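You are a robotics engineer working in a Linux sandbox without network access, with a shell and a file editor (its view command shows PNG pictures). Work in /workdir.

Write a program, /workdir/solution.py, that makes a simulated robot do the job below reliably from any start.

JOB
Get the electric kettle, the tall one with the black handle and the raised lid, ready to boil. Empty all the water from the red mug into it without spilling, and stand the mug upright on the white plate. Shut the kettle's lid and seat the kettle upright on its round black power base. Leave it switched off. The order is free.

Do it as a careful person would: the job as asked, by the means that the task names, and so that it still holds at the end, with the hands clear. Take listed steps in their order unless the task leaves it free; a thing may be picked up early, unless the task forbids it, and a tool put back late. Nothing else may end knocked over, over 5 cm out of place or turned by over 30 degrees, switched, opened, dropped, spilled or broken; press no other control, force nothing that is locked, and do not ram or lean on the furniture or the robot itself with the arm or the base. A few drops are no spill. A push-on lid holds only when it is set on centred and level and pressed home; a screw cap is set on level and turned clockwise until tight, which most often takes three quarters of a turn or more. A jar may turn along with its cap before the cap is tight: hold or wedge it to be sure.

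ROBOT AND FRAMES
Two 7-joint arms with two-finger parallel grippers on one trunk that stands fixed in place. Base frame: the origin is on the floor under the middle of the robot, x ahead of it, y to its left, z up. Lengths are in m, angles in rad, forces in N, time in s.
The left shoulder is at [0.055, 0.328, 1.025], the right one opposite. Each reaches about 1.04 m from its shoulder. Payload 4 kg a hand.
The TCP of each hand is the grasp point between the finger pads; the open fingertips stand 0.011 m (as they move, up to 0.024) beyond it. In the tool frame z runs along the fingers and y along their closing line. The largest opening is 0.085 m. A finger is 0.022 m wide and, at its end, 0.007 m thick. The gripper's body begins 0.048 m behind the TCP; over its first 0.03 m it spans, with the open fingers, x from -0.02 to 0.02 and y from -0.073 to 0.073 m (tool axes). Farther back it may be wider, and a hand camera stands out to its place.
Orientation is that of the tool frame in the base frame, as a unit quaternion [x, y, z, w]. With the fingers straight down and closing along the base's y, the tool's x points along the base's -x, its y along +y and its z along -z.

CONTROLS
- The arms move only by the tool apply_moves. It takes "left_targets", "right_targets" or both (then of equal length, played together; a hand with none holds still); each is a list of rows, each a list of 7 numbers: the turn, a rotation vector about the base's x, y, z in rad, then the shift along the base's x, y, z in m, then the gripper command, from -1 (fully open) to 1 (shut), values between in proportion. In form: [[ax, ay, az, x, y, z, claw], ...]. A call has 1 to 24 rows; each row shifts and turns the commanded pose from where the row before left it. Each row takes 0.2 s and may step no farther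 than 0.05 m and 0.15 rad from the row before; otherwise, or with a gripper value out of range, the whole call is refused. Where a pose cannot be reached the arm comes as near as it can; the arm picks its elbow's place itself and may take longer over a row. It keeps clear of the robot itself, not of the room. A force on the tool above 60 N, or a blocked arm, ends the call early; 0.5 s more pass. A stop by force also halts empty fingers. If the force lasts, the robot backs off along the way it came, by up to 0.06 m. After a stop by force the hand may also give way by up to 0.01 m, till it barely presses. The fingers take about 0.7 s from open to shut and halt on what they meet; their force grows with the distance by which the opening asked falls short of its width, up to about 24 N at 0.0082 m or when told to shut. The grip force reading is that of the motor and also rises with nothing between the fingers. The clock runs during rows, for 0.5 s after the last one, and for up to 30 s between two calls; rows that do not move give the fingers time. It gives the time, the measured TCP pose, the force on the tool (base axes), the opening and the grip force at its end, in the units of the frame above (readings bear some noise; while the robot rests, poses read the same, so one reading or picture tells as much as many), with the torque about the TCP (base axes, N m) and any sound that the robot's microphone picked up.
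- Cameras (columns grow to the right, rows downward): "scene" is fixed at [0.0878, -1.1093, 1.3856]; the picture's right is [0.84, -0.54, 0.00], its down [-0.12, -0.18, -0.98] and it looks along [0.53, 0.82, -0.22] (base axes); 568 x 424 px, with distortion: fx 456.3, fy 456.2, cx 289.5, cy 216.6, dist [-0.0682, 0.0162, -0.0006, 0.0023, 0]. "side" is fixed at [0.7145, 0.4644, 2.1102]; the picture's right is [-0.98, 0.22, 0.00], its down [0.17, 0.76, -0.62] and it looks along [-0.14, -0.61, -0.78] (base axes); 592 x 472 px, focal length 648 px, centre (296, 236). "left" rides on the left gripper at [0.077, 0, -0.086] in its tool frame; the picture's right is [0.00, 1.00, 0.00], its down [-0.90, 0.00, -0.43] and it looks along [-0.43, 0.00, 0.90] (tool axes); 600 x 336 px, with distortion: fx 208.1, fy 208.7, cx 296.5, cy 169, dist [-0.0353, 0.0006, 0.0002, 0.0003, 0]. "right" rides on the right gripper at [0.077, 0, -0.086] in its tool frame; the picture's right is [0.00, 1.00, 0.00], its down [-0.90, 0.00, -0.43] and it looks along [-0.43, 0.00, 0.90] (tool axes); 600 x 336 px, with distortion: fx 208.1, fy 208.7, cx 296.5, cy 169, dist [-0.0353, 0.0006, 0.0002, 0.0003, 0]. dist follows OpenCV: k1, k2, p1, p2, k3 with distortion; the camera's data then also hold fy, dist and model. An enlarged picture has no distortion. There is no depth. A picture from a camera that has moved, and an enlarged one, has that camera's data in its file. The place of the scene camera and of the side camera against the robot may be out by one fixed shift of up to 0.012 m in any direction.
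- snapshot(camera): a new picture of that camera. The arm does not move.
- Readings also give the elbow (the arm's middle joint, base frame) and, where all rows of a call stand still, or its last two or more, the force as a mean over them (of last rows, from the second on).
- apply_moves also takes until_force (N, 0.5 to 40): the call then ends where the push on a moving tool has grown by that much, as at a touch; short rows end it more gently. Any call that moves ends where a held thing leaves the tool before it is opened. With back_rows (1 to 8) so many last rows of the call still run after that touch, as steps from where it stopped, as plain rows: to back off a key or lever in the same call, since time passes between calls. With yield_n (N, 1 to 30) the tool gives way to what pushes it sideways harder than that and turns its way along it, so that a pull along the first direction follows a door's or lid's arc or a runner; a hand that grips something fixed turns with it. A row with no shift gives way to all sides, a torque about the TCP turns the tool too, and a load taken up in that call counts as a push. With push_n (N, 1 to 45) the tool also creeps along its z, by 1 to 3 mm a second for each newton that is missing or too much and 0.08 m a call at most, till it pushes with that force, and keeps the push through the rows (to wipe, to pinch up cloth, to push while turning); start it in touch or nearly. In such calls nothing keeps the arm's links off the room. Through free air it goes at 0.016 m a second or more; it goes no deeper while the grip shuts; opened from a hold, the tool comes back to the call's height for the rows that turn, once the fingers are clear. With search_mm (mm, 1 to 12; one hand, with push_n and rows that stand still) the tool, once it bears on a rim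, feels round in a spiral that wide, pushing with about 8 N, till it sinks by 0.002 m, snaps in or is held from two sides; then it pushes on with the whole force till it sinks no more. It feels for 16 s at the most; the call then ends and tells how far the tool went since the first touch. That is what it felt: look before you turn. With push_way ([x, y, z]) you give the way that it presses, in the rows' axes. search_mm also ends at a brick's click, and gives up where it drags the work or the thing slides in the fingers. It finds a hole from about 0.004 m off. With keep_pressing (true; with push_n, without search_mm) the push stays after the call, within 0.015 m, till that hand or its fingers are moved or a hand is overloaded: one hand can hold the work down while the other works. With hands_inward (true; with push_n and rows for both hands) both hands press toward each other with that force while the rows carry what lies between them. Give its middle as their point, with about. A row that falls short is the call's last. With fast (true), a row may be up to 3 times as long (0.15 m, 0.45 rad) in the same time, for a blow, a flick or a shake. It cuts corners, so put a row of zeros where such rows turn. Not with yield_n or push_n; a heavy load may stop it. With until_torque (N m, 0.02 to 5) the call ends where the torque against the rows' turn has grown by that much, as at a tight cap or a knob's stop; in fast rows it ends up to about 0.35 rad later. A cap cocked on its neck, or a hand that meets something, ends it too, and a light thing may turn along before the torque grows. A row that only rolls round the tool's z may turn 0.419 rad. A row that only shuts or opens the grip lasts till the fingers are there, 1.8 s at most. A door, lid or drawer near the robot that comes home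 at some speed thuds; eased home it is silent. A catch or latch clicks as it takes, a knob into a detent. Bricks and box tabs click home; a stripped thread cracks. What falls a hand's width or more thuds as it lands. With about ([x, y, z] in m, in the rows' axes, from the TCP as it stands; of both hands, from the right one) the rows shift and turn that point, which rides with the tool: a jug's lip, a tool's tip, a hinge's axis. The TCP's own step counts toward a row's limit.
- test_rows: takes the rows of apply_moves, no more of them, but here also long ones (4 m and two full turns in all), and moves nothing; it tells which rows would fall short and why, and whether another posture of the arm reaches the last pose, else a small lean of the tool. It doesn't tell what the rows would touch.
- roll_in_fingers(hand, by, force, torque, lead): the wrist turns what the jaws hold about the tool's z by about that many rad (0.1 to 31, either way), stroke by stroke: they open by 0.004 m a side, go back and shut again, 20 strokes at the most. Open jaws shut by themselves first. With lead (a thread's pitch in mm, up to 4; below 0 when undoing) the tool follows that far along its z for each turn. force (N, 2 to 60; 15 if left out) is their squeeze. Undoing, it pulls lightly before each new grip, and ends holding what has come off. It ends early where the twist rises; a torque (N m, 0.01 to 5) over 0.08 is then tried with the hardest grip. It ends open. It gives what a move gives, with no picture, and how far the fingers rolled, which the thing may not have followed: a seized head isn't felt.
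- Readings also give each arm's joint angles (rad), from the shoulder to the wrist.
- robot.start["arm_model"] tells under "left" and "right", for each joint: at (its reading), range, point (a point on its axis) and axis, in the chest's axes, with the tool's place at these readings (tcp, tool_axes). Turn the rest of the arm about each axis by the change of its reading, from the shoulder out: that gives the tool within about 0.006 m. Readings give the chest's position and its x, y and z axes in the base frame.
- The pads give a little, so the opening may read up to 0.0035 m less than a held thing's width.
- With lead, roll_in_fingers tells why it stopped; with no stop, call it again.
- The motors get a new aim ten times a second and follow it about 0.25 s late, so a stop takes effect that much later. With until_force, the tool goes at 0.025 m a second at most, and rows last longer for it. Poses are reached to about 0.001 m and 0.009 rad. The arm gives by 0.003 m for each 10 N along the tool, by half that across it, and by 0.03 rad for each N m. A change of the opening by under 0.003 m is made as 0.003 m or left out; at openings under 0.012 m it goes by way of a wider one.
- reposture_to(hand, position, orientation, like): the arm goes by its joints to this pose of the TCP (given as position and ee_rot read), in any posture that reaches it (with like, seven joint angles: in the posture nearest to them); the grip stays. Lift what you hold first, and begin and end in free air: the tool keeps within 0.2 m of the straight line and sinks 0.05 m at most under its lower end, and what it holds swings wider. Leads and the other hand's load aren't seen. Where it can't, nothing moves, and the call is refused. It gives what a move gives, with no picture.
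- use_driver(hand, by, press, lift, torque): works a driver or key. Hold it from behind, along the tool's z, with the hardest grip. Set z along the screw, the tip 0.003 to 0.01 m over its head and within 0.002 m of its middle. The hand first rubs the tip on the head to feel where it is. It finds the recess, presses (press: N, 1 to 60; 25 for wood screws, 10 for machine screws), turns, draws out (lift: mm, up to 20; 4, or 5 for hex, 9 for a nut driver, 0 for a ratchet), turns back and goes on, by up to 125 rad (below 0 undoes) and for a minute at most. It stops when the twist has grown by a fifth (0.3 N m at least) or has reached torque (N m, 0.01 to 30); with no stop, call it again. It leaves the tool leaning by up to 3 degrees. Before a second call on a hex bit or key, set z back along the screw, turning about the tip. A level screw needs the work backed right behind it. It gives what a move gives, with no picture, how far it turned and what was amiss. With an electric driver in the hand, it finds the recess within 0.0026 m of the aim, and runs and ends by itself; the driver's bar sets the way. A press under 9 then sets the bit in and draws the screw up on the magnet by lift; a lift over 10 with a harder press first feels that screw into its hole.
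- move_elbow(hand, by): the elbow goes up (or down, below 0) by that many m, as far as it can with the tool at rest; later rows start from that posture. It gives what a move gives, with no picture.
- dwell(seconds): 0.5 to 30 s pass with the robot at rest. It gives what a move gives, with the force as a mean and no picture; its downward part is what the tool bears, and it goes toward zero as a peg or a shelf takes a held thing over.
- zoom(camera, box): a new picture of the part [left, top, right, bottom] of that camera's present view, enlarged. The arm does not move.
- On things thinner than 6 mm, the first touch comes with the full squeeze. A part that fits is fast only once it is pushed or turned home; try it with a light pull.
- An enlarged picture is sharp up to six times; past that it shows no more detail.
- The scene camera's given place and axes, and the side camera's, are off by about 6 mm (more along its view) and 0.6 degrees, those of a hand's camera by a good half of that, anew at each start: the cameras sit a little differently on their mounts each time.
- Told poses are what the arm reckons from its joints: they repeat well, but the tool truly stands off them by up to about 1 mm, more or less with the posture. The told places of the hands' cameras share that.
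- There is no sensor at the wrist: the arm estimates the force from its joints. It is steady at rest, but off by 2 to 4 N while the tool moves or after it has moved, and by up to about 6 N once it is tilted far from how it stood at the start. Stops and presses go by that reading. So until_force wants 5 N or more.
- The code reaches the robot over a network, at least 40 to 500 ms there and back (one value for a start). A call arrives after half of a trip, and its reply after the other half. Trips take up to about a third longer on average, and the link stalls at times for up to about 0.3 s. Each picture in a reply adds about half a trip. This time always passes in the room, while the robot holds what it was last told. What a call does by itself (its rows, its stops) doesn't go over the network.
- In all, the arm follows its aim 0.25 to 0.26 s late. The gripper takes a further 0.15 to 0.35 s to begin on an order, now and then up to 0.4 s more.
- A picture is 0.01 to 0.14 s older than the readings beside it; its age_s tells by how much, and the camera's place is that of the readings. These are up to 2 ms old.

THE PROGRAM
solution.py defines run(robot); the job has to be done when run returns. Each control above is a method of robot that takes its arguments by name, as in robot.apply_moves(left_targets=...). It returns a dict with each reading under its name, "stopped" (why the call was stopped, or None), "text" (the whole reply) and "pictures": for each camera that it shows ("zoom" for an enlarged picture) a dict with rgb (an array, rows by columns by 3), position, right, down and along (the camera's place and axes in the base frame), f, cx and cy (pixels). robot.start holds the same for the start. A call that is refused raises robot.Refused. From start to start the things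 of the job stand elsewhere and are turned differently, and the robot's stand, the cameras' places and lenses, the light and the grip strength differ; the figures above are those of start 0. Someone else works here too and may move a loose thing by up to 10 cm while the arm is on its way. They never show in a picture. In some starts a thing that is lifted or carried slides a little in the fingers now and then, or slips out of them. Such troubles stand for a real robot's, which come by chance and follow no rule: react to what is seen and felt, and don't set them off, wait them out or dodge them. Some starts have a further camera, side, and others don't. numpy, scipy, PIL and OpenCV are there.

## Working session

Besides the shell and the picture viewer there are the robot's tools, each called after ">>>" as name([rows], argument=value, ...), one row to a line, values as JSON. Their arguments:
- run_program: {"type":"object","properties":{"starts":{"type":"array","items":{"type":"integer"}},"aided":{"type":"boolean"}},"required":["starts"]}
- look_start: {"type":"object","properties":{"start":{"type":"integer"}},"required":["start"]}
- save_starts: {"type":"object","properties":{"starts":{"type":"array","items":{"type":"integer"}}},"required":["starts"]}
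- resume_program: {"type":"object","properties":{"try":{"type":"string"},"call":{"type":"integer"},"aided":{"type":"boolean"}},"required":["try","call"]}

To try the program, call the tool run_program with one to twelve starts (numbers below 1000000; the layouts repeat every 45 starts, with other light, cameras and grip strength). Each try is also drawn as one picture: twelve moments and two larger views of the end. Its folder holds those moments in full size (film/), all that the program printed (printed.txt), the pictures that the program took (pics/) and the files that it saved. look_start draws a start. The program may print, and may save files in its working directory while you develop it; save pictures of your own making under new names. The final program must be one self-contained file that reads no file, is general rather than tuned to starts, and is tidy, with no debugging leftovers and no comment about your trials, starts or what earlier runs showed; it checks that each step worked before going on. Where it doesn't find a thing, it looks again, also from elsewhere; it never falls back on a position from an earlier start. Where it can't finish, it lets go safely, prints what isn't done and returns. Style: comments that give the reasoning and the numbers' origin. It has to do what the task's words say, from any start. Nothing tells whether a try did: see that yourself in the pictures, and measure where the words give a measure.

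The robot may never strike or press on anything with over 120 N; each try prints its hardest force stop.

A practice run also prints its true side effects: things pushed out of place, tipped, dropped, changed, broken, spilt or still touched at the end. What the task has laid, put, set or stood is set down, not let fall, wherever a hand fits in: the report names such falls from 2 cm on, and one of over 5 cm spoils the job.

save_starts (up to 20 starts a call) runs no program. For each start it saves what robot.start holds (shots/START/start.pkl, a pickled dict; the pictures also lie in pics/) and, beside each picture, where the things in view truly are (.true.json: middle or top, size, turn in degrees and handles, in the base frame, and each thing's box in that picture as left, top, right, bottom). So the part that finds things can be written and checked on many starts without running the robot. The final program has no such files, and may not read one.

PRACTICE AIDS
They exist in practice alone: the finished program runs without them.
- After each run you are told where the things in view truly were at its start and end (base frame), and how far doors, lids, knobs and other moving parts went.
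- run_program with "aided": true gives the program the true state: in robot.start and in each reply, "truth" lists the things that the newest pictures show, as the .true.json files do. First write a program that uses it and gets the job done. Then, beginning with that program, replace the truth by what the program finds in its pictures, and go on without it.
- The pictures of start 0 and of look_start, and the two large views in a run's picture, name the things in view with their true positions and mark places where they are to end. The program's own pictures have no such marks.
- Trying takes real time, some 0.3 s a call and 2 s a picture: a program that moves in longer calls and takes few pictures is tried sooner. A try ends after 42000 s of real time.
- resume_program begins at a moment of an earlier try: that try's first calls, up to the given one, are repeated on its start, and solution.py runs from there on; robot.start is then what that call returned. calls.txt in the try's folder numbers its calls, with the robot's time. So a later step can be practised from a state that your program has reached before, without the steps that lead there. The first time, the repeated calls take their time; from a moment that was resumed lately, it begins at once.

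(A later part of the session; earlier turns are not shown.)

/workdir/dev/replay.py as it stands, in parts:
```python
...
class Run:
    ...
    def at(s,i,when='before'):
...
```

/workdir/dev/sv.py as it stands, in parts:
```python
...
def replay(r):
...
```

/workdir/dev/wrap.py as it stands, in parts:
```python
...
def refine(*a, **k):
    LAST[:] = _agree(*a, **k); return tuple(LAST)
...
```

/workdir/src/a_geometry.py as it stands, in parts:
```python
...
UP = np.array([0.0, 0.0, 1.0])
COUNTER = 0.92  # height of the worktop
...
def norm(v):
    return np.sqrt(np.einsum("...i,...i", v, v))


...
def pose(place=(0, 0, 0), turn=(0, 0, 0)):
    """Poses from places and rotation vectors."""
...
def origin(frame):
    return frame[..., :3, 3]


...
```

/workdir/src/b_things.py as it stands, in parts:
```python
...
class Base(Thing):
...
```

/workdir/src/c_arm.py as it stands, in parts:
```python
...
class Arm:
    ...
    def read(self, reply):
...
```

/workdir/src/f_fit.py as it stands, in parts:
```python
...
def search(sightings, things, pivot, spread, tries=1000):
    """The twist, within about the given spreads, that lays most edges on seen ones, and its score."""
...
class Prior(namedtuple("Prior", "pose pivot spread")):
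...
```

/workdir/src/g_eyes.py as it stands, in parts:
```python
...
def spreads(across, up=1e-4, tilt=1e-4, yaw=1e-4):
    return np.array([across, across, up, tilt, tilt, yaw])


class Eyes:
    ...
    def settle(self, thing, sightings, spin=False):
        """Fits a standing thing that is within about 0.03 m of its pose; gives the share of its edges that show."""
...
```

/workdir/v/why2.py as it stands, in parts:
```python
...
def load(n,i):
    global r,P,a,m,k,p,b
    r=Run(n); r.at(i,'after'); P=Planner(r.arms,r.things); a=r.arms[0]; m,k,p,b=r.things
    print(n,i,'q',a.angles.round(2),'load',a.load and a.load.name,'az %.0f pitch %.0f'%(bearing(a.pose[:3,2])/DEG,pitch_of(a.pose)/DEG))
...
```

View /workdir/v/a.png

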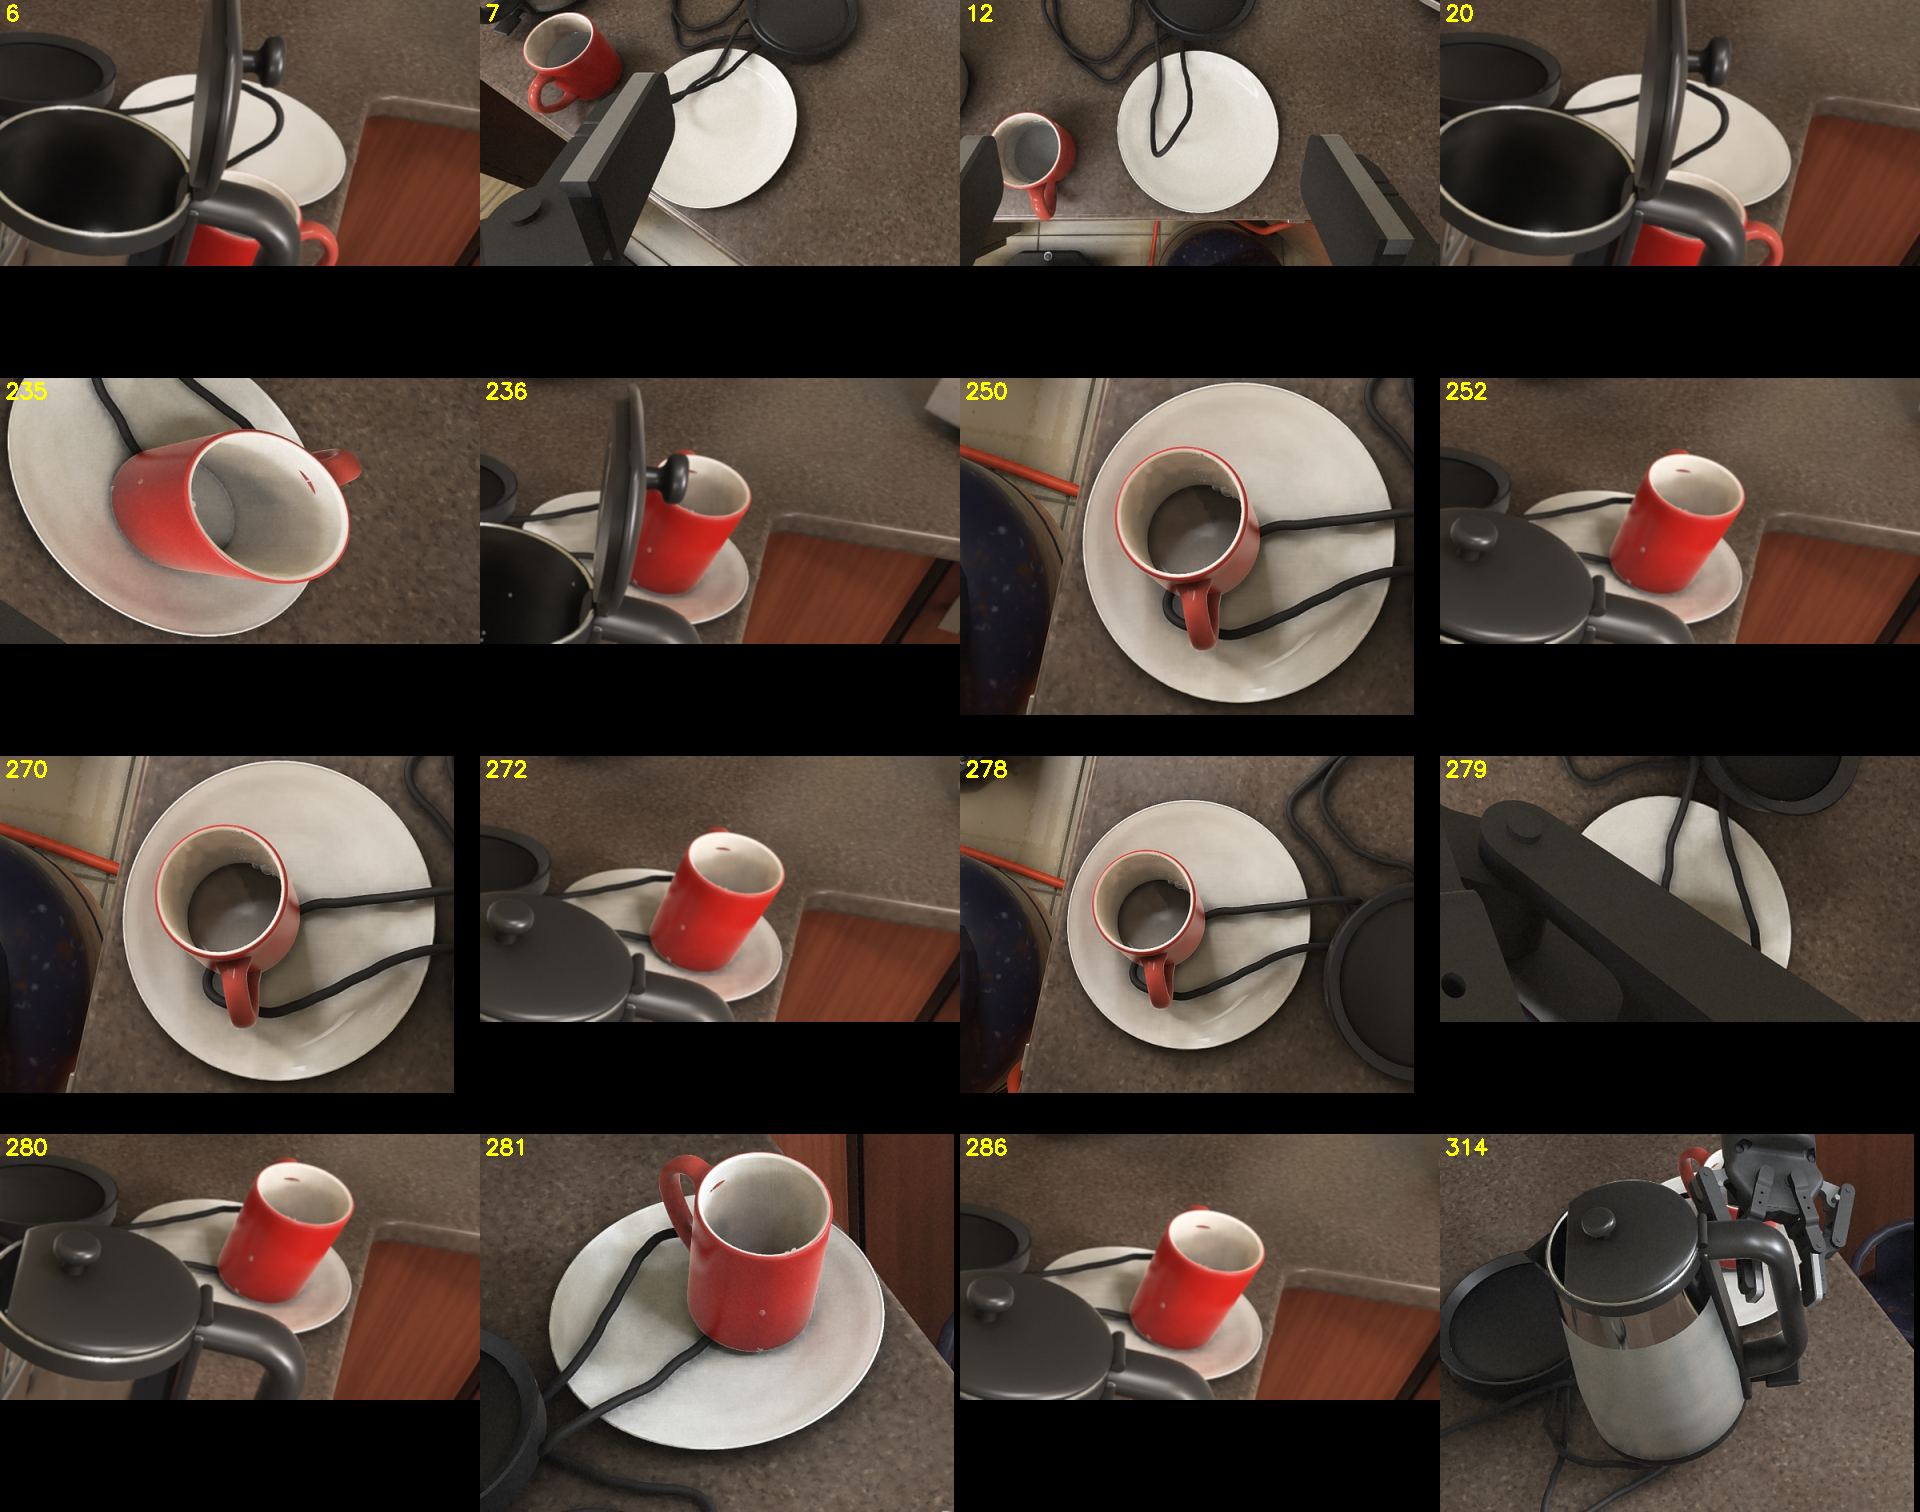

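```bash
cd /workdir && for r in 022_start1 024_start1 026_start1; do echo == $r; grep -n "spot\|on seat" runs/$r/out.txt | head -8; grep "look mug" runs/$r/out.txt | tail -2; done
python3 - <<'E'
import pickle,glob,os,numpy as np,re
rows=[]
for d in sorted(glob.glob('runs/02[6-9]*')+glob.glob('runs/03[01]*')):
    if not os.path.exists(d+'/log.pkl'): continue
    L=pickle.load(open(d+'/log.pkl','rb'))[0]
    txt=open(d+'/out.txt').read()
    sh=[];mt=[]
    for i,e in enumerate(L):
        st=e['before']
        if e['what']=='look' and e['thing']=='power base':
            K,B=st['things']['kettle'],st['things']['power base']
            if np.linalg.norm((K-B)[:2,3])<0.03 and not any(a[3] for a in st['arms'].values()):
                m=re.search(r'look power base (ok|NOT SEEN) a([\d.]+)/(\d+).*#%d\n'%i,txt)
                if m: sh.append(m.group(2)+('!' if m.group(1)!='ok' else ''))
        if e['what']=='look' and e['thing']=='mug':
            M,P=e['after']['things']['mug'],st['things']['plate']
            if np.linalg.norm((M-P)[:2,3])<0.05 and not any(a[3] for a in st['arms'].values()):
                mt.append(round(float(np.degrees(np.arccos(min(M[2,2],1)))),1))
    print(os.path.basename(d),sh,'mug tilt',mt[:9],L[-1]['T']['mug']['tilt'])
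E
```

```text
== 022_start1
58:  280 [221/164]    on seat [-0.    -0.001  0.007] tilt 13.0 False
64:  280 [229/172]    on seat [-0.    -0.001  0.007] tilt 13.0 False
102:  424 [360/270]    on seat [-0.    -0.003  0.008] tilt 15.5 False
108:  424 [368/278]    on seat [-0.    -0.003  0.008] tilt 15.5 False
136:  508 [462/352]    on seat [ 0.    -0.003  0.009] tilt 16.2 False
142:  508 [470/360]    on seat [-0.    -0.003  0.009] tilt 16.2 False
170:  595 [563/434]    on seat [ 0.    -0.001  0.007] tilt 0.6 True
192:  651 [631/484]    on seat [-0.141  0.382 -0.065] tilt 6.2 False
  675 [653/503]    look mug ok a0.75/344 e(-1 1 -1) y-170/-170 t1/1  0.3s #129
  767 [758/587]    look mug NOT SEEN a0.08/363 e(19 52 14) y-170/164 t1/77  4.9s #150
== 024_start1
7:   39 [42/33]    spot [-0.009 -0.018 -0.   ]
75:  304 [258/189]    on seat [-0.003 -0.001 -0.   ] tilt 0.1 True
97:  365 [327/241]    on seat [-0.141  0.383 -0.06 ] tilt 5.9 False
132:  486 [435/326]    on seat [ 0.002 -0.008  0.002] tilt 1.2 False
138:  486 [442/333]    on seat [ 0.002 -0.007  0.002] tilt 1.2 True
143:  497 [452/341]    on seat [-0.003 -0.001 -0.   ] tilt 0.1 True
148:  497 [460/349]    on seat [ 0.003 -0.008  0.002] tilt 1.3 False
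176:  589 [553/420]    on seat [0.001 0.005 0.006] tilt 4.8 True
  497 [464/353]    look mug ok a0.66/340 e(-1 0 -0) y-74/-73 t0/0  0.8s #93
  522 [483/368]    look mug ok a0.69/243 e(-1 0 -0) y-74/-73 t0/0  0.2s #97
== 026_start1
7:   39 [42/33]    spot [-0.009 -0.018 -0.   ]
78:  384 [275/208]    on seat [-0.     0.002 -0.   ] tilt 0.2 True
98:  440 [336/250]    on seat [-0.151  0.391 -0.044] tilt 3.0 False
129:  550 [431/323]    on seat [-0.001 -0.002  0.   ] tilt 3.6 True
134:  562 [440/331]    on seat [ 0.     0.002 -0.001] tilt 0.0 True
139:  562 [448/339]    on seat [-0.001 -0.002  0.   ] tilt 3.6 True
  471 [357/268]    look mug ok a0.64/234 e(-1 1 -1) y-71/-70 t0/0  0.2s #68
  562 [436/327]    look mug ok a0.65/321 e(-1 1 -1) y-71/-70 t0/0  0.3s #84
026_start1 ['0.54', '0.51'] mug tilt [0.3, 0.3, 0.2, 0.2, 0.3, 0.2, 0.2, 0.1, 0.0] 0
026_start13 [] mug tilt [] 76
026_start15 ['0.44', '0.41'] mug tilt [0.3, 0.2, 0.3, 0.3, 0.2, 0.3, 0.3, 0.2, 0.4] 0
026_start18 ['0.62', '0.57'] mug tilt [0.5, 0.5, 0.4, 0.4, 0.5, 0.4, 0.4, 0.4, 0.4] 0
026_start23 ['0.62', '0.62', '0.63', '0.62', '0.62', '0.61', '0.62', '0.61', '0.60', '0.60', '0.60', '0.61', '0.61', '0.62'] mug tilt [0.1, 0.2, 0.1, 0.1, 0.0, 0.1, 0.1, 0.1, 0.1] 0
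026_start30 ['0.68', '0.62'] mug tilt [0.3, 0.2, 0.1, 0.1, 0.1, 0.1, 0.2, 0.2, 0.2] 0
026_start31 ['0.60', '0.68'] mug tilt [0.4, 0.3, 0.4, 0.4, 0.4, 0.4, 0.4, 0.4, 0.3] 0
026_start37 ['0.54', '0.54'] mug tilt [0.2, 0.1, 0.3, 0.3, 0.2, 0.1, 0.1, 0.2, 0.3] 0
026_start39 ['0.49', '0.49'] mug tilt [0.4, 0.3, 0.3, 0.3, 0.4, 0.3, 0.3, 0.3, 0.3] 0
026_start42 ['0.63', '0.67'] mug tilt [0.3, 0.3, 0.3, 0.2, 0.3, 0.2, 0.2, 0.3, 0.2] 0
026_start44 ['0.46', '0.42'] mug tilt [0.2, 0.3, 0.4, 0.4, 0.4, 0.3, 0.3, 0.4, 0.3] 0
026_start9 ['0.54', '0.45'] mug tilt [0.1, 0.2, 0.4, 0.4, 0.3, 0.2, 0.2, 0.1, 0.2] 0
027_start453 ['0.62', '0.61'] mug tilt [0.2, 0.1, 0.1, 0.0, 0.2, 0.2, 0.2, 0.1, 0.1] 0
027_start501 ['0.64', '0.59'] mug tilt [0.4, 0.3, 0.7, 0.6, 0.1, 0.4, 0.4, 0.1, 0.3] 0
027_start551 ['0.62', '0.59'] mug tilt [0.5, 0.5, 0.2, 0.2, 0.1, 0.1, 0.2, 0.3, 0.3] 0
027_start601 ['0.53', '0.50'] mug tilt [0.3, 0.3, 0.1, 0.1, 0.1, 0.4, 0.4, 0.4, 0.3] 0
027_start647 ['0.65', '0.61'] mug tilt [0.3, 0.2, 0.3, 0.3, 0.2, 0.2, 0.2, 0.2, 0.3] 0
027_start697 ['0.54', '0.54'] mug tilt [0.4, 0.4, 0.5, 0.5, 0.3, 0.5, 0.5, 0.5, 0.3] 0
027_start744 ['0.59', '0.58'] mug tilt [0.2, 0.2, 0.2, 0.2, 0.2, 0.2, 0.2, 0.2, 0.2] 0
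027_start794 ['0.68', '0.61'] mug tilt [0.4, 1.6, 0.1, 0.1, 0.1, 0.1, 0.0, 0.1, 0.1] 0
027_start842 ['0.52', '0.51'] mug tilt [0.2, 0.2, 0.3, 0.4, 0.4, 0.4, 0.4, 0.5, 0.2] 0
027_start888 ['0.60', '0.58'] mug tilt [0.3, 0.3, 0.2, 0.2, 0.2, 0.2, 0.1, 0.3, 0.1] 0
027_start935 ['0.63', '0.59'] mug tilt [0.2, 0.2, 0.2, 0.2, 0.1, 0.1, 0.1, 0.3, 0.4] 0
027_start985 ['0.68', '0.68'] mug tilt [0.5, 0.4, 0.4, 0.4, 0.4, 0.9, 1.0, 0.4, 0.5] 0
028_start1080 ['0.70', '0.68'] mug tilt [0.4, 0.4, 0.3, 0.3, 0.2, 0.3, 0.3, 0.2, 0.2] 0
028_start1127 ['0.64', '0.70'] mug tilt [0.3, 0.2, 0.2, 0.2, 0.1, 0.3, 0.2, 0.2, 0.2] 0
028_start1174 ['0.72', '0.65'] mug tilt [0.6, 0.6, 0.4, 0.4, 0.2, 0.4, 0.4, 0.2, 0.4] 0
028_start1220 ['0.62', '0.60'] mug tilt [0.2, 0.2, 0.3, 0.3, 0.3, 0.2, 0.2, 0.2, 0.3] 0
028_start1268 ['0.62', '0.61'] mug tilt [0.4, 0.3, 0.3, 0.3, 0.3, 0.4, 0.4, 0.5, 0.3] 0
028_start1315 ['0.60', '0.57'] mug tilt [0.2, 0.2, 0.2, 0.2, 0.1, 0.2, 0.2, 0.3, 0.3] 0
028_start1371 ['0.51', '0.51'] mug tilt [0.2, 0.1, 0.4, 0.5, 0.6, 0.3, 0.3, 0.8, 0.2] 0
028_start1423 ['0.64', '0.61'] mug tilt [0.3, 0.4, 0.2, 0.2, 0.2, 0.1, 0.2, 0.2, 0.3] 0
028_start1474 ['0.54', '0.61'] mug tilt [0.2, 0.2, 0.1, 0.1, 0.0, 0.1, 0.1, 0.1, 0.3] 0
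028_start1528 ['0.60', '0.64'] mug tilt [0.4, 0.4, 0.4, 0.4, 0.3, 0.2, 0.2, 0.3, 0.3] 0
028_start36 [] mug tilt [] 0
028_start81 [] mug tilt [] 0
029_start1371 ['0.58', '0.59'] mug tilt [0.3, 0.7, 0.3] 0
030_start1371 ['0.57', '0.60'] mug tilt [0.1, 0.1, 0.5, 0.5, 0.5, 0.2, 0.1, 0.7, 0.3] 0
030_start14 ['0.61', '0.58'] mug tilt [0.3, 0.1, 0.1, 0.2, 0.2, 0.2, 0.2, 0.1, 0.3] 0
030_start15 ['0.49', '0.45'] mug tilt [0.3, 0.2, 0.3, 0.3, 0.2, 0.2, 0.2, 0.2, 0.2] 0
030_start24 ['0.51', '0.53'] mug tilt [0.4, 0.3, 0.5, 0.5, 0.2, 0.4, 0.4, 0.2, 0.2] 0
030_start28 ['0.67', '0.63'] mug tilt [0.0, 0.1, 0.1, 0.1, 0.5, 0.0, 0.0, 0.4, 0.0] 0
030_start34 ['0.58', '0.56', '0.58', '0.64', '0.59'] mug tilt [0.4, 0.3, 0.2, 0.3, 0.3, 0.3, 0.3, 0.3, 0.3] 0
030_start36 ['0.69', '0.72'] mug tilt [0.4, 0.3, 0.3, 0.3, 0.3, 0.3, 0.3, 0.3, 0.3] 0
030_start37 ['0.52', '0.56'] mug tilt [0.0, 0.2, 0.3, 0.3, 0.2, 0.0, 0.0, 0.2, 0.3] 0
030_start4 ['0.61', '0.60'] mug tilt [0.3, 0.3, 0.2, 0.2, 0.2, 0.2, 0.3, 0.2, 0.2] 0
030_start5 ['0.53', '0.59'] mug tilt [0.2, 0.1, 0.1, 0.1, 0.2, 0.1, 0.1, 0.1, 0.1] 0
030_start8 [] mug tilt [0.4, 0.5, 0.3, 0.3, 0.5, 0.3, 0.3, 0.5, 0.3] 0
030_start842 ['0.59', '0.59'] mug tilt [0.4, 0.3, 0.2, 0.2, 0.3, 0.2, 0.2, 0.3, 0.3] 0
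031_start1371 ['0.58', '0.60'] mug tilt [0.2, 0.1, 0.5, 0.5, 0.6, 0.4, 0.3, 0.7, 0.3] 0
031_start14 ['0.58', '0.55'] mug tilt [0.2, 0.1, 0.2, 0.2, 0.2, 0.2, 0.2, 0.1, 0.2] 0
031_start15 ['0.49', '0.47'] mug tilt [0.2, 0.2, 0.3, 0.3, 0.4, 0.3, 0.3, 0.3, 0.2] 0
031_start24 ['0.54', '0.53'] mug tilt [0.5, 0.4, 0.5, 0.4, 0.3, 0.4, 0.4, 0.2, 0.2] 0
031_start30 ['0.59', '0.66'] mug tilt [0.4, 0.3, 0.1, 0.1, 0.2, 0.2, 0.2, 0.1, 0.1] 0
031_start34 ['0.63', '0.56'] mug tilt [0.3, 0.2, 0.3, 0.3, 0.2, 0.3, 0.3, 0.2, 0.2] 0
031_start36 ['0.73', '0.73'] mug tilt [0.4, 0.2, 0.3, 0.3, 0.3, 0.3, 0.3, 0.3, 0.3] 0
031_start37 ['0.52', '0.54'] mug tilt [0.2, 0.3, 0.3, 0.3, 0.6, 0.5, 0.5, 0.5, 0.4] 0
031_start39 ['0.49', '0.49', '0.47', '0.48', '0.49'] mug tilt [0.1, 0.1, 0.2, 0.2, 0.2, 0.1, 0.2, 0.2, 0.2] 0
031_start4 ['0.64', '0.65'] mug tilt [0.2, 0.2, 0.2, 0.2, 0.2, 0.2, 0.1, 0.1, 0.1] 0
031_start8 ['0.51', '0.51'] mug tilt [0.3, 0.4, 0.4, 0.4, 0.6, 0.6, 0.6, 0.7, 0.4] 0
031_start842 ['0.53', '0.50'] mug tilt [0.4, 0.4, 0.2, 0.2, 0.2, 0.1, 0.2, 0.3, 0.3] 0
```

```bash
cd /workdir && cat src/d_plan.py
```

```text
# ---------------------------------------------------------------- planning

# A stretch of each of n candidate moves: the tool's poses (n x m), the opening, the thing held with its
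# n poses in the tool frame, the things that may come nearer than usual and how near, the weight borne.
Leg = namedtuple("Leg", "path gap load near weight", defaults=(None, {}, 0))
Plan = namedtuple("Plan", "cost arm paths angles gap")
# Ways to hold a thing: its n poses in the tool frame with their costs, and the openings before and on it.
Grasps = namedtuple("Grasps", "thing holds costs gap width")

ROOM, EASE = 0.012, 0.04  # the least clearance allowed, and the one past which more is worth nothing
TOUCH = -1.0  # the clearance allowed to a thing that is meant to be touched
BACK = 0.08  # from this far back the hand goes in for a grasp
HIGH = 1.33  # the raised lid ends at 1.24, and a change of posture may sink the tool by 0.05
POUR = 112 * DEG  # the mug runs dry at about 100 degrees

# Places high over the front of the worktop from which a hand sees it: TCP, azimuth, pitch.
# The first one is where the hand waits and watches while the other one works.
LOOKOUTS = {side: [aimed(place, azimuth * DEG, pitch * DEG) for place, azimuth, pitch in rows] for side, rows in {
    "right": [([0.45, -0.58, 1.36], 30, 30), ([0.45, -0.33, 1.35], 0, 50), ([0.50, -0.06, 1.35], 10, 50),
              ([0.58, -0.30, 1.35], -30, 45), ([0.45, -0.62, 1.35], -5, 45)],
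    "left": [([0.52, 0.36, 1.36], -62, 20), ([0.40, 0.24, 1.38], -40, 35), ([0.60, 0.30, 1.33], -75, 18)]}.items()}


def pitch_of(tool):
    return np.arcsin(np.clip(-tool[..., 2, 2], -1, 1))


def raised(arm, tool):
    """The tool taken up above all things; made less steep, and drawn in, as the arm needs to get there."""
    outward = heading(bearing(origin(tool) - arm.chain.shoulder))
    steep = np.maximum(pitch_of(tool) - 55 * DEG, 0)
    tool = turned(tool, origin(tool), steep[..., None] * np.cross(outward, UP))
    lift = np.maximum(HIGH - origin(tool)[..., 2], 0)[..., None] * UP
    wrist = origin(backed(tool, WRIST)) + lift - arm.chain.shoulder
    span = np.sqrt(np.maximum(0.66 ** 2 - wrist[..., 2] ** 2, 0.3 ** 2))
    excess = np.maximum(norm(wrist[..., :2]) - span, 0)
    return shifted(tool, lift - excess[..., None] * heading(bearing(wrist)))


def approach(arm, grasps, back):
    """Down from above, then in along the fingers."""
    grasp = grasps.thing.pose @ inverse(grasps.holds)
    ready = backed(grasp, back)
    return [Leg(route([raised(arm, ready), ready], [4]), grasps.gap),
            Leg(line(ready, grasp, 8), grasps.gap, None, {grasps.thing: -0.001})]


def retreat(arm, grasp, gap, thing):
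    ready = backed(grasp, BACK)
    return [Leg(route([grasp, ready, raised(arm, ready)], [4, 4])[:, 1:], gap, None, {thing: TOUCH})]


def spread(legs, index):
    """Legs repeated so that each candidate can go on in several ways."""
    return [leg._replace(path=leg.path[index], load=leg.load and (leg.load[0], leg.load[1][index])) for leg in legs]


class Planner:
    """Makes candidates for each step and ranks those that the arm can follow without touching."""

    def __init__(self, arms, things):
        self.arms, self.things = arms, things
        self.mug, self.kettle, self.plate, self.base = things
        self.whim = 0.0  # how far chance may upset the ranking, so that a plan that has failed is not made again
        self.wary = False  # whether the grip has proved weak, so that the best pitch for a grasp counts for more
        self.random = np.random.default_rng(0)
        self.waiting = {}  # for each arm, the spheres that cover the other one at its first lookout
        for arm, other in zip(arms, arms[::-1]):
            tool = LOOKOUTS[other.side][0]
            hull = np.vstack([placed_spheres(hand_hull(OPEN), tool),
                              spheres(other.chain.links(other.chain.easiest(tool)), LINK)])
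            self.waiting[arm] = np.vstack([hull[hull[:, 3] > 0.02], spheres(origin(backed(tool, 0.035)), 0.07)])

    def stray(self, centres, radii):
        """How deep spheres dip into unknown space.

        Only the room between the robot and the things is known to be free. Beyond it stand walls
        and appliances, taken to be up to 0.35 m tall.
        """
        edge = [thing.place + circle(thing.RADIUS + thing.AROUND, 0, 16) for thing in self.things]
        outline = ConvexHull(np.vstack(edge + [[[0, 0.7, 0], [0, -0.7, 0]]])[:, :2]).equations
        outside = (centres[..., :2] @ outline[:, :2].T + outline[:, 2]).max(-1)
        return np.maximum(np.minimum(outside, COUNTER + 0.35 - centres[..., 2]) + radii, 0)

    def snug(self, hull):
        """Clearances for a move out of a tight spot: what is near the spheres already may stay as near."""
        rooms = {thing: (thing.distance(hull[:, :3]) - hull[:, 3]).min() - 0.003 for thing in self.things}
        return {thing: room for thing, room in rooms.items() if room < ROOM}

    def judge(self, arm, centres, radii, near):
        """The cost of spheres along each of n paths: infinite if they come too near to anything."""
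        spare = np.full(centres.shape[:-1], np.inf)
        radii, tight = np.broadcast_to(radii, spare.shape), np.zeros(spare.shape, bool)
        for thing in self.things:
            if near.get(thing) != TOUCH:
                close = norm(centres - thing.middle) < thing.REACH + EASE + radii
                room = thing.distance(centres[close]) - radii[close]
                tight[close] |= room < near.get(thing, ROOM)
                if thing not in near:
                    spare[close] = np.minimum(spare[close], room)
        big, other = radii > 0.03, self.waiting[arm]
        tight[big] |= (cdist(centres[big], other[:, :3]) - other[:, 3]).min(1) - radii[big] < 0.04
        cost = 25 * np.maximum(EASE - spare.min((1, 2)), 0) + 25 * self.stray(centres, radii).max((1, 2))
        return np.where(tight.any((1, 2)), np.inf, cost)

    def weigh(self, arm, legs, cost):
        """Adds to the costs what the hand and its load meet along the legs."""
        cost = cost.copy()
        for leg in legs:
            wrist = origin(backed(leg.path, WRIST))
            span = norm(wrist - arm.chain.shoulder)
            # The arm folds to 0.24 m and stretches to 0.735 m; the trunk stands behind x = 0.1.
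            cost[((span < 0.24) | (span > 0.725) | (wrist[..., 0] < 0.12)).any(1)] = np.inf
        worst = np.zeros(len(cost))
        for leg in legs:
            hand, near = hand_hull(leg.gap), {**leg.near, **({leg.load[0]: TOUCH} if leg.load else {})}
            alive = np.flatnonzero(np.isfinite(cost + worst))
            for part in np.array_split(alive, len(alive) // 200 + 1) if len(alive) else []:
                centres = apply(leg.path[part], hand[:, :3])
                added = self.judge(arm, centres, hand[:, 3], near)
                added[(centres[..., 2] - hand[:, 3]).min((1, 2)) < COUNTER + 0.002] = np.inf
                if leg.load:
                    hull, frames = leg.load[0].hull(), leg.path[part] @ leg.load[1][part, None]
                    added = np.maximum(added, self.judge(arm, apply(frames, hull[:, :3]), hull[:, 3], near))
                worst[part] = np.maximum(worst[part], added)
        return cost + worst

    def openings(self, arm, tools, swings):
        """Postures in which to begin at n poses: for each, the pose's number, its angles and its cost.

        A straight move from the present posture is the cheapest; others take a move by the joints.
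        """
        postures, slack = arm.chain.follow(np.tile(arm.angles, (len(tools), 1)), line(arm.pose, tools, 12))
        direct = np.flatnonzero(slack > 0.1)
        index, swing, bend = choices(np.arange(len(tools)), np.array(swings) * DEG, [1, -1])
        return (np.r_[direct, index], np.vstack([postures[direct, -1], arm.chain.postures(tools[index], swing, bend)]),
                np.r_[0 * direct, 0.3 + 0.2 * np.abs(swing)])

    def burden(self, arm, legs, postures):
        """The cost of the arm's postures along the legs: what its links meet, and what its joints must do."""
        links = arm.chain.links(postures)
        cost = self.judge(arm, links, LINK, {leg.load[0]: TOUCH for leg in legs if leg.load})
        # An elbow that hangs out to the side sweeps over what stands beside the robot.
        cost += np.interp(links[..., 4, 2].min(1), [1.05, 1.13, 1.3], [30, 1, 0])
        # The mast is 0.027 m in radius and the elbow's housing stands out by 0.08 m; the robot dodges it only a little.
        cost += np.interp(to_polyline(links, MAST).min((1, 2)), [0.03, 0.1, 0.14], [20, 2, 0])
        # Where the wrist is nearly straight its joints race, and the robot may take another way than this one.
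        cost += 3 * np.maximum(np.abs(np.diff(postures, axis=1)).max((1, 2)) - 0.55, 0)
        strain = np.zeros(len(cost))
        for leg, angles in zip(legs, np.split(postures, np.cumsum([leg.path.shape[1] for leg in legs]), 1)):
            if leg.weight:
                centres = origin(leg.path @ leg.load[1][:, None])
                strain = np.maximum(strain, arm.chain.strain(angles, leg.weight, centres).max(1))
        return cost + np.interp(strain, [0.9, 0.97, 1, 1.08], [0, 0.7, 2.5, 20], right=np.inf)

    def rank(self, arm, legs, cost, from_here=False):
        """The best plans among candidates, best first; from_here keeps the arm's present posture."""
        cost = self.weigh(arm, legs, cost + self.whim * self.random.random(len(cost)))
        order = np.argsort(cost)[:np.isfinite(cost).sum()]
        # With the elbow swung aside, the joints' bearings take part of a heavy load off their motors.
        swings = [0, 30, -30, 55, -55] if any(leg.weight > 10 for leg in legs) else [0, 30, -30]
        found, size = [], 200 if from_here else 40
        for picked in [order[first:first + size] for first in range(0, len(order), size)][:8]:
            if len(found) >= 6 and cost[picked[0]] > found[0].cost - 0.3:
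                break
            paths = np.concatenate([leg.path[picked] for leg in legs], 1)
            if from_here:
                index, added = np.arange(len(picked)), np.zeros(len(picked))
                seeds = np.tile(arm.angles, (len(picked), 1))
            else:
                index, seeds, added = self.openings(arm, paths[:, 0], swings)
            postures, slack = arm.chain.follow(seeds, paths[index])
            good = slack > (0 if from_here else 0.1)
            if good.any():
                picked, postures = picked[index[good]], postures[good]
                totals = cost[picked] + added[good] + 3 * np.maximum(0.5 - slack[good], 0)
                totals += self.burden(arm, spread(legs, picked), postures)
                found += [Plan(total, arm, [leg.path[i] for leg in legs], angles[0], legs[0].gap)
                          for total, i, angles in zip(totals, picked, postures) if np.isfinite(total)]
                found.sort(key=lambda plan: plan.cost)
        return found

    def fetch(self, arm, grasps, uses, lifting):
        """Plans that take a thing and go on with one of the moves that uses(arm, tool, hold) offers."""
        cramped = np.isinf(self.weigh(arm, approach(arm, grasps, BACK), grasps.costs))
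        legs = approach(arm, grasps, BACK + 0.05 * cramped)  # farther back, the hand comes down clear of the raised lid
        keep = np.flatnonzero(np.isfinite(self.weigh(arm, legs, grasps.costs)))
        if not len(keep):
            return []
        holds = grasps.thing.settled(grasps.holds) if lifting else grasps.holds
        index, more, added = uses(arm, legs[-1].path[keep, -1], holds[keep])
        return self.rank(arm, spread(legs, keep[index]) + more, grasps.costs[keep[index]] + added)

    def go_on(self, arm, uses):
        """The same for a thing that is held already."""
        _, (first, *legs), cost = uses(arm, arm.pose[None], arm.hold[None])
        snug = self.snug(placed_spheres(hand_hull(arm.gap), arm.pose))
        near = {**first.near, **{thing: min(room, first.near.get(thing, ROOM)) for thing, room in snug.items()}}
        return self.rank(arm, [first._replace(near=near), *legs], cost, from_here=True)

    def exits(self, arm):
        """Ways for an empty hand out from between the things and up.

        A finger in a handle's loop leaves it most freely on a flat way; so flat ways come first.
        """
        slope, length = choices(np.array([0, 0.5, 1]) * pitch_of(arm.pose), [0, 0.05, BACK, 0.11, 0.15, 0.2])
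        way = np.sin(slope)[:, None] * UP - np.cos(slope)[:, None] * heading(bearing(arm.pose[:3, 2]))
        clear = shifted(arm.pose, length[:, None] * way)
        near = self.snug(placed_spheres(hand_hull(arm.gap), arm.pose))
        legs = [Leg(line(arm.pose, clear, 8), arm.gap, None, near), Leg(line(clear, raised(arm, clear), 8), arm.gap)]
        cost = np.abs(slope - 0.5 * pitch_of(arm.pose)) + 5 * np.abs(length - BACK)
        return self.rank(arm, legs, cost, from_here=True)

    # Both vessels are taken by the upright part of the handle, from the side, with one finger
    # through the loop. The jaws then close in the plane in which the weight tries to tip them and
    # hold by their shape, and the hand stays far from the water. It comes in a little from the
    # outside, which keeps its knuckle off the wall.

    def by_handle(self, thing, grip):
        side, skew, pitch = choices([-1, 1], np.array(grip.skews) * DEG, np.array(grip.pitches) * DEG)
        roll = standing([0, 0, 0], side * grip.roll * DEG)
        tool = backed(aimed(grip.place, side * skew, pitch), grip.short) @ roll
        costs = (8 if self.wary else 2) * np.abs(pitch - pitch[0]) + 20 * np.abs(skew - skew[0])
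        return Grasps(thing, inverse(tool), costs, grip.gap, grip.width)

    def by_body(self):
        """Across the mug's top from any side but those where a finger would meet the handle."""
        azimuth, pitch = choices(np.r_[-50:51:10, 130:231:10] * DEG, np.array([40, 55, 70, 89]) * DEG)
        tool = backed(aimed([0, 0, Mug.HEIGHT - 0.02], azimuth, pitch), 0.002)
        costs = np.abs(np.sin(azimuth)) + 0.5 * np.abs(pitch - 55 * DEG)
        return Grasps(self.mug, inverse(tool), costs, OPEN, 2 * Mug.RADIUS)

    def swivels(self, grasps, yaw):
        """Turning a thing where it stands, as near to a yaw as one grasp allows; None if it is there."""
        thing = grasps.thing
        wanted = wrap(yaw - yaw_of(thing.pose))
        turns = wanted + np.arange(-360, 361, 10) * DEG
        turns = turns[(np.abs(wrap(turns - wanted)) < abs(wanted) - 15 * DEG) & (np.abs(turns) < 200 * DEG)]
        costs = 3 * np.abs(wrap(turns - wanted)) + 0.2 * np.abs(turns)
        near = self.snug(placed_spheres(thing.hull(), thing.pose))

        def uses(arm, tool, hold):
            index, pick = choices(np.arange(len(tool)), np.arange(len(turns)))
            turning = standing([0, 0, 0], np.outer(turns[pick], np.linspace(0, 1, 11)[1:]))
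            path = thing.pose @ turning @ inverse(hold[index])[:, None]
            legs = [Leg(path, grasps.width, (thing, hold[index]), near)]
            return index, legs + retreat(arm, path[:, -1], grasps.gap, thing), costs[pick]
        return uses if len(turns) else None

    # A carry has three legs, after each of which there is a look, and a fourth that does the work.

    def pours(self, arm, tool, hold):
        """The mug goes up, to the kettle, and through the tilt, over the lip opposite its handle."""
        step = 15 if len(tool) > 1 else 5  # with a single hold there is time for a finer choice
        index, yaw, side, extra, detour = choices(
            np.arange(len(tool)), np.arange(-180, 180, step) * DEG, np.array([0, -20, 20, -40, 40]) * DEG,
            [0, 0.015, 0.035], [0.05, 0.13])
        tool, hold = tool[index], hold[index]
        mug = tool @ hold
        way = -heading(yaw + side)
        tilts = np.linspace(0, POUR, 9)
        # At first the water clings to the mug's wall and runs back along it, so the lip begins beyond
        # the middle of the mouth; later the water flies on, and the lip draws back. It stays as low
        # as the mug's wall allows over the kettle's rim.
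        ahead = np.interp(tilts, [60 * DEG, 90 * DEG], [0.01, -0.012])
        wall = np.minimum(Mug.HEIGHT * np.cos(tilts), (ahead + 0.057) / np.tan(tilts + 1e-6))
        height = 0.014 + np.maximum(wall, 0.006)
        mouth = apply(self.kettle.pose, Kettle.HEIGHT * UP[None]) + extra[:, None] * UP
        lip = mouth[:, None] + ahead[:, None] * way[:, None] + height[:, None] * UP
        from_lip = standing(-Mug.RADIUS * way - Mug.HEIGHT * UP, yaw)
        tilting = pose(lip, np.cross(UP, way)[:, None] * tilts[:, None]) @ from_lip[:, None]
        beside = shifted(tilting[:, 0], -detour[:, None] * way)
        level = self.mug.carried(mug)
        lifted = self.mug.at_height(level, origin(beside)[:, 2])
        grip, load, width = inverse(hold)[:, None], (self.mug, hold), Mug.GRIP.width
        near = {self.kettle: 0.005, **self.snug(placed_spheres(self.mug.hull(), self.mug.pose))}
        last_look = np.concatenate([line(beside, tilting[:, 0], 2), tilting[:, 1:3]], 1)
        legs = [Leg(route([mug, level, lifted], [1, 4]) @ grip, width, load, near),
                Leg(line(lifted, beside, 7) @ grip, width, load),
                Leg(last_look @ grip, width, load, {self.kettle: 0.009}),
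                Leg(tilting[:, 3:] @ grip, width, load, {self.kettle: 0.009})]
        return index, legs, 40 * extra + 0.2 * np.abs(wrap(yaw - yaw_of(mug))) + 1.2 * np.abs(side) + detour

    def deliveries(self, thing, dish):
        """A vessel goes onto its dish, low over the worktop where there is room, and the hand away.

        The last look may be taken a little short of a far dish. If the shoulder then yields at full reach,
        the dish takes the last few newtons off it.
        """
        def uses(arm, tool, hold):
            reach = (dish.place - arm.chain.shoulder) * [1, 1, 0]
            heights = [0.04, 0.135, 0.34] if thing is self.mug else [0.04, 0.135]  # over a dish, the mug, the lid
            index, yaw, bow, height, short = choices(
                np.arange(len(tool)), np.arange(-180, 180, 10) * DEG, [0, 0.06, 0.12, -0.1], heights,
                [0, 0.03] if norm(reach) > 0.8 else [0])
            tool, hold = tool[index], hold[index]
            now = tool @ hold
            hanging = thing.carried(now)
            landed = thing.landing(hanging, dish.seat() @ standing([0, 0, 0], yaw))
            hover = shifted(landed, 0.03 * UP - short[:, None] * unit(reach))
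            level = np.maximum.reduce([COUNTER + height, thing.bottom(now), thing.bottom(hover)])
            lifted, over = thing.at_height(hanging, level), thing.at_height(hover, level)
            aside = np.cross(UP, unit(origin(over) - origin(lifted)))
            middle = shifted(line(lifted, over, 2)[:, 0], bow[:, None] * aside)
            grip, load, width, weight = inverse(hold)[:, None], (thing, hold), thing.GRIP.width, thing.WEIGHT
            near = {**self.snug(placed_spheres(thing.hull(), thing.pose)), dish: TOUCH}
            legs = [Leg(route([now, hanging, lifted], [1, 2]) @ grip, width, load, near, weight),
                    Leg(line(lifted, middle, 6) @ grip, width, load, near, weight),
                    Leg(route([middle, over, hover], [6, 3])[:, 1:] @ grip, width, load, {dish: TOUCH}, weight),
                    Leg(line(hover, landed, 1) @ grip, width, load, {self.plate: TOUCH, self.base: TOUCH})]
            cost = 2 * np.abs(bow) + 20 * (height - 0.04) + 0.15 * np.abs(wrap(yaw - yaw_of(now)))
            if thing is self.mug:  # a handle that points at a near power base would stand in the kettle's way
                to_base = self.base.place - dish.place
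                cost += np.interp(norm(to_base), [0.16, 0.22], [5, 0.3]) * np.maximum(np.cos(yaw - bearing(to_base)), 0)
            else:  # a handle at 130 degrees to the line of reach keeps the arm's own weight farthest in
                awry = np.abs(np.abs(wrap(yaw - bearing(reach))) - 130 * DEG)
                cost += max(norm(reach) - 0.72, 0) * (12 * awry + 100 * (0.03 - short))
            return index, legs + retreat(arm, landed @ grip[:, 0], thing.GRIP.gap, thing), cost
        return uses

    def shoves(self, arm):
        """Shut fingers push the base off the plate. They pass just over the rim, so the push ends as the base drops."""
        plate, base = self.plate, self.base
        way = unit((base.place - plate.place) * [1, 1, 0])
        skew, pitch = choices(np.arange(-45, 46, 15) * DEG, np.array([45, 55, 65]) * DEG)
        rim = plate.place + (Plate.RADIUS - 0.003) * way + (Plate.HEIGHT + 0.01) * UP
        past = backed(aimed(rim, bearing(way) + skew, pitch), fingertip(0))
        ready, near = shifted(past, -0.065 * way), {plate: 0.002, base: TOUCH}
        legs = [Leg(route([raised(arm, ready), ready], [4]), 0, None, {plate: 0.002}),
                Leg(line(ready, past, 4), 0, None, near), *retreat(arm, past, 0, base)]
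        return self.rank(arm, legs, np.abs(skew) + np.abs(pitch - 55 * DEG))

    # The lid falls shut once it is pushed a little way, and latches when its knob is pressed.

    def nudges(self, arm):
        kettle = self.kettle
        azimuth, pitch, aside = choices(np.arange(-120, 121, 15) * DEG, np.array([25, 40, 55]) * DEG, [0, -0.03, 0.03])
        way = -kettle.pose[:3, 0]
        edge = apply(kettle.pose @ kettle.lid_frame(), np.outer(aside, [0, 1, 0]) - [0.02, 0, 0])
        touch = backed(aimed(edge, azimuth, pitch), fingertip(0) - 0.005)
        ready, past = shifted(touch, -0.065 * way), shifted(touch, 0.03 * way)
        legs = [Leg(route([raised(arm, ready), ready], [4]), 0), Leg(line(ready, past, 4), 0, None, {kettle: TOUCH}),
                Leg(line(past, raised(arm, past), 2), 0, None, {kettle: TOUCH})]
        cost = 0.5 * (1 - np.cos(azimuth - bearing(way))) + np.abs(pitch - 40 * DEG) + 40 * np.abs(aside)
        return self.rank(arm, legs, cost)

    def presses(self, arm):
        kettle = self.kettle
        azimuth, pitch = choices(np.arange(-120, 121, 15) * DEG, np.array([35, 45, 55, 65]) * DEG)
        knob = apply(kettle.pose @ kettle.lid_frame(), Kettle.KNOB[None])[0]
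        touch = backed(aimed(knob + 0.007 * UP, azimuth, pitch), fingertip(0) - 0.003)
        ready = shifted(touch, 0.035 * UP)
        legs = [Leg(route([raised(arm, ready), ready], [2]), 0), Leg(line(ready, touch, 2), 0, None, {kettle: TOUCH}),
                Leg(line(touch, raised(arm, ready), 2), 0, None, {kettle: TOUCH})]
        return self.rank(arm, legs, np.abs(pitch - 60 * DEG))
```

```bash
cd /workdir && cat > v/cover.py <<'E'
exec(open('/workdir/dev/replay.py').read())
part=int(sys.argv[1])
names=[os.path.basename(d) for d in sorted(glob.glob('runs/026*')+glob.glob('runs/027*')+glob.glob('runs/03[01]*')) if os.path.exists(d+'/log.pkl')]
for n in names[part::2]:
    try: r=Run(n)
    except Exception as x: print(n,'skip',x); continue
    out=[];fal=[]
    for i,e in enumerate(r.LOG):
        if e['what']!='look' or not 0<=e['last']-e['first']<=3: continue
        st=e['before']; K,B=st['things']['kettle'],st['things']['power base']
        if any(a[3] for a in st['arms'].values()): continue
        def both(e,V,pose0,start):
            t=r.by['power base']; S=[(v,t) for v in V]; t.pose=pose0
            kept=refine(S,r.things,{t:Prior(t.pose,t.place,spreads(1e-4))},reaches=(0.001,))[0]
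            t.pose=start; return kept,r.E.settle(t,S)
        if e['thing']=='power base' and norm(origin(K)-origin(B))<0.03 and len(out)<2:
            e,V=r.at(i); uk=K@pose(-Base.FLOOR*UP); out.append(both(e,V,B,uk))
        if e['thing']=='kettle' and abs(origin(K)[2]-COUNTER)<0.002 and len(fal)<2 and i%5==0:
            e,V=r.at(i,'after'); K=r.by['kettle'].pose; uk=K@pose(-Base.FLOOR*UP); fal.append(both(e,V,uk,uk))
    print('%-15s'%n,'true',' '.join('%.2f/%.2f'%x for x in out),'| false',' '.join('%.2f/%.2f'%x for x in fal),flush=True)
E
(python3 v/cover.py 0 > v/cover0.txt 2>&1 &) ; timeout 560 python3 v/cover.py 1 > v/cover1.txt 2>&1; sleep 5; cat v/cover0.txt v/cover1.txt | sort
```

```text
026_start1      true 0.30/0.54 0.50/0.51 | false 0.22/0.36 0.18/0.31
026_start13     true  | false 0.21/0.27 0.24/0.32
026_start15     true 0.33/0.44 0.42/0.41 | false 0.19/0.40 0.20/0.41
026_start18     true 0.39/0.62 0.57/0.57 | false 0.16/0.28 0.18/0.34
026_start23     true 0.25/0.62 0.62/0.62 | false 0.17/0.32 0.18/0.35
026_start30     true 0.59/0.68 0.63/0.62 | false 0.24/0.43 0.23/0.26
026_start31     true 0.61/0.60 0.59/0.68 | false 0.20/0.41 0.21/0.43
026_start37     true 0.53/0.54 0.52/0.54 | false 0.19/0.32 0.19/0.34
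026_start39     true 0.37/0.49 0.50/0.49 | false 0.20/0.41 0.23/0.43
026_start42     true 0.62/0.63 0.66/0.67 | false 0.26/0.38 0.24/0.41
026_start44     true 0.42/0.46 0.45/0.42 | false 0.21/0.35 0.21/0.28
026_start9      true 0.57/0.54 0.51/0.45 | false 0.17/0.37 0.15/0.41
027_start453    true 0.61/0.62 0.59/0.61 | false 0.23/0.37 0.17/0.34
027_start501    true 0.64/0.64 0.59/0.59 | false 0.24/0.32 0.17/0.25
027_start551    true 0.59/0.62 0.58/0.59 | false 0.25/0.43 0.21/0.41
027_start601    true 0.56/0.53 0.57/0.50 | false 0.17/0.31 0.16/0.38
027_start647    true 0.54/0.65 0.56/0.61 | false 0.19/0.36 0.20/0.24
027_start697    true 0.58/0.54 0.50/0.54 | false 0.20/0.34 0.22/0.34
027_start744    true 0.61/0.59 0.59/0.58 | false 0.23/0.41 0.20/0.40
027_start794    true 0.67/0.68 0.59/0.61 | false 0.25/0.47 0.25/0.32
027_start842    true 0.56/0.52 0.54/0.51 | false 0.21/0.34 0.23/0.34
027_start888    true 0.60/0.60 0.58/0.58 | false 0.17/0.35 0.19/0.28
027_start935    true 0.62/0.63 0.61/0.59 | false 0.20/0.30 0.17/0.30
027_start985    true 0.70/0.68 0.68/0.68 | false 0.22/0.38 0.18/0.40
030_start1371   true 0.58/0.57 0.60/0.60 | false 0.16/0.39 0.20/0.37
030_start14     true 0.58/0.61 0.54/0.58 | false 0.17/0.38 0.17/0.39
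030_start15     true 0.43/0.49 0.38/0.45 | false 0.20/0.41 0.21/0.41
030_start24     true 0.50/0.51 0.52/0.53 | false 0.21/0.34 0.21/0.44
030_start28     true 0.51/0.67 0.62/0.63 | false 0.18/0.31 0.13/0.22
030_start34     true 0.61/0.58 0.60/0.56 | false 0.20/0.25 0.23/0.30
030_start36     true 0.68/0.69 0.70/0.72 | false 0.26/0.43 0.30/0.32
030_start37     true 0.57/0.52 0.58/0.56 | false 0.19/0.40 0.23/0.33
030_start4      true 0.55/0.61 0.59/0.60 | false 0.19/0.42 0.22/0.41
030_start5      true 0.62/0.53 0.58/0.59 | false 0.18/0.33 0.12/0.32
030_start8      true  | false 0.20/0.40 0.18/0.40
030_start842    true 0.59/0.59 0.59/0.59 | false 0.26/0.36 0.24/0.34
031_start1371   true 0.58/0.58 0.60/0.60 | false 0.16/0.32 0.21/0.40
031_start14     true 0.58/0.58 0.55/0.55 | false 0.18/0.38 0.17/0.39
031_start15     true 0.34/0.49 0.45/0.47 | false 0.20/0.40 0.20/0.41
031_start24     true 0.55/0.54 0.50/0.53 | false 0.22/0.36 0.20/0.38
031_start30     true 0.54/0.59 0.51/0.66 | false 0.24/0.43 0.23/0.45
031_start34     true 0.59/0.63 0.59/0.56 | false 0.19/0.33 0.19/0.35
031_start36     true 0.71/0.73 0.72/0.73 | false 0.26/0.42 0.30/0.39
031_start37     true 0.52/0.52 0.52/0.54 | false 0.20/0.40 0.21/0.45
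031_start39     true 0.34/0.49 0.48/0.49 | false 0.19/0.42 0.22/0.33
031_start4      true 0.60/0.64 0.60/0.65 | false 0.20/0.44 0.21/0.41
031_start8      true 0.53/0.51 0.51/0.51 | false 0.22/0.42 0.22/0.38
031_start842    true 0.57/0.53 0.57/0.50 | false 0.23/0.35 0.24/0.35
```

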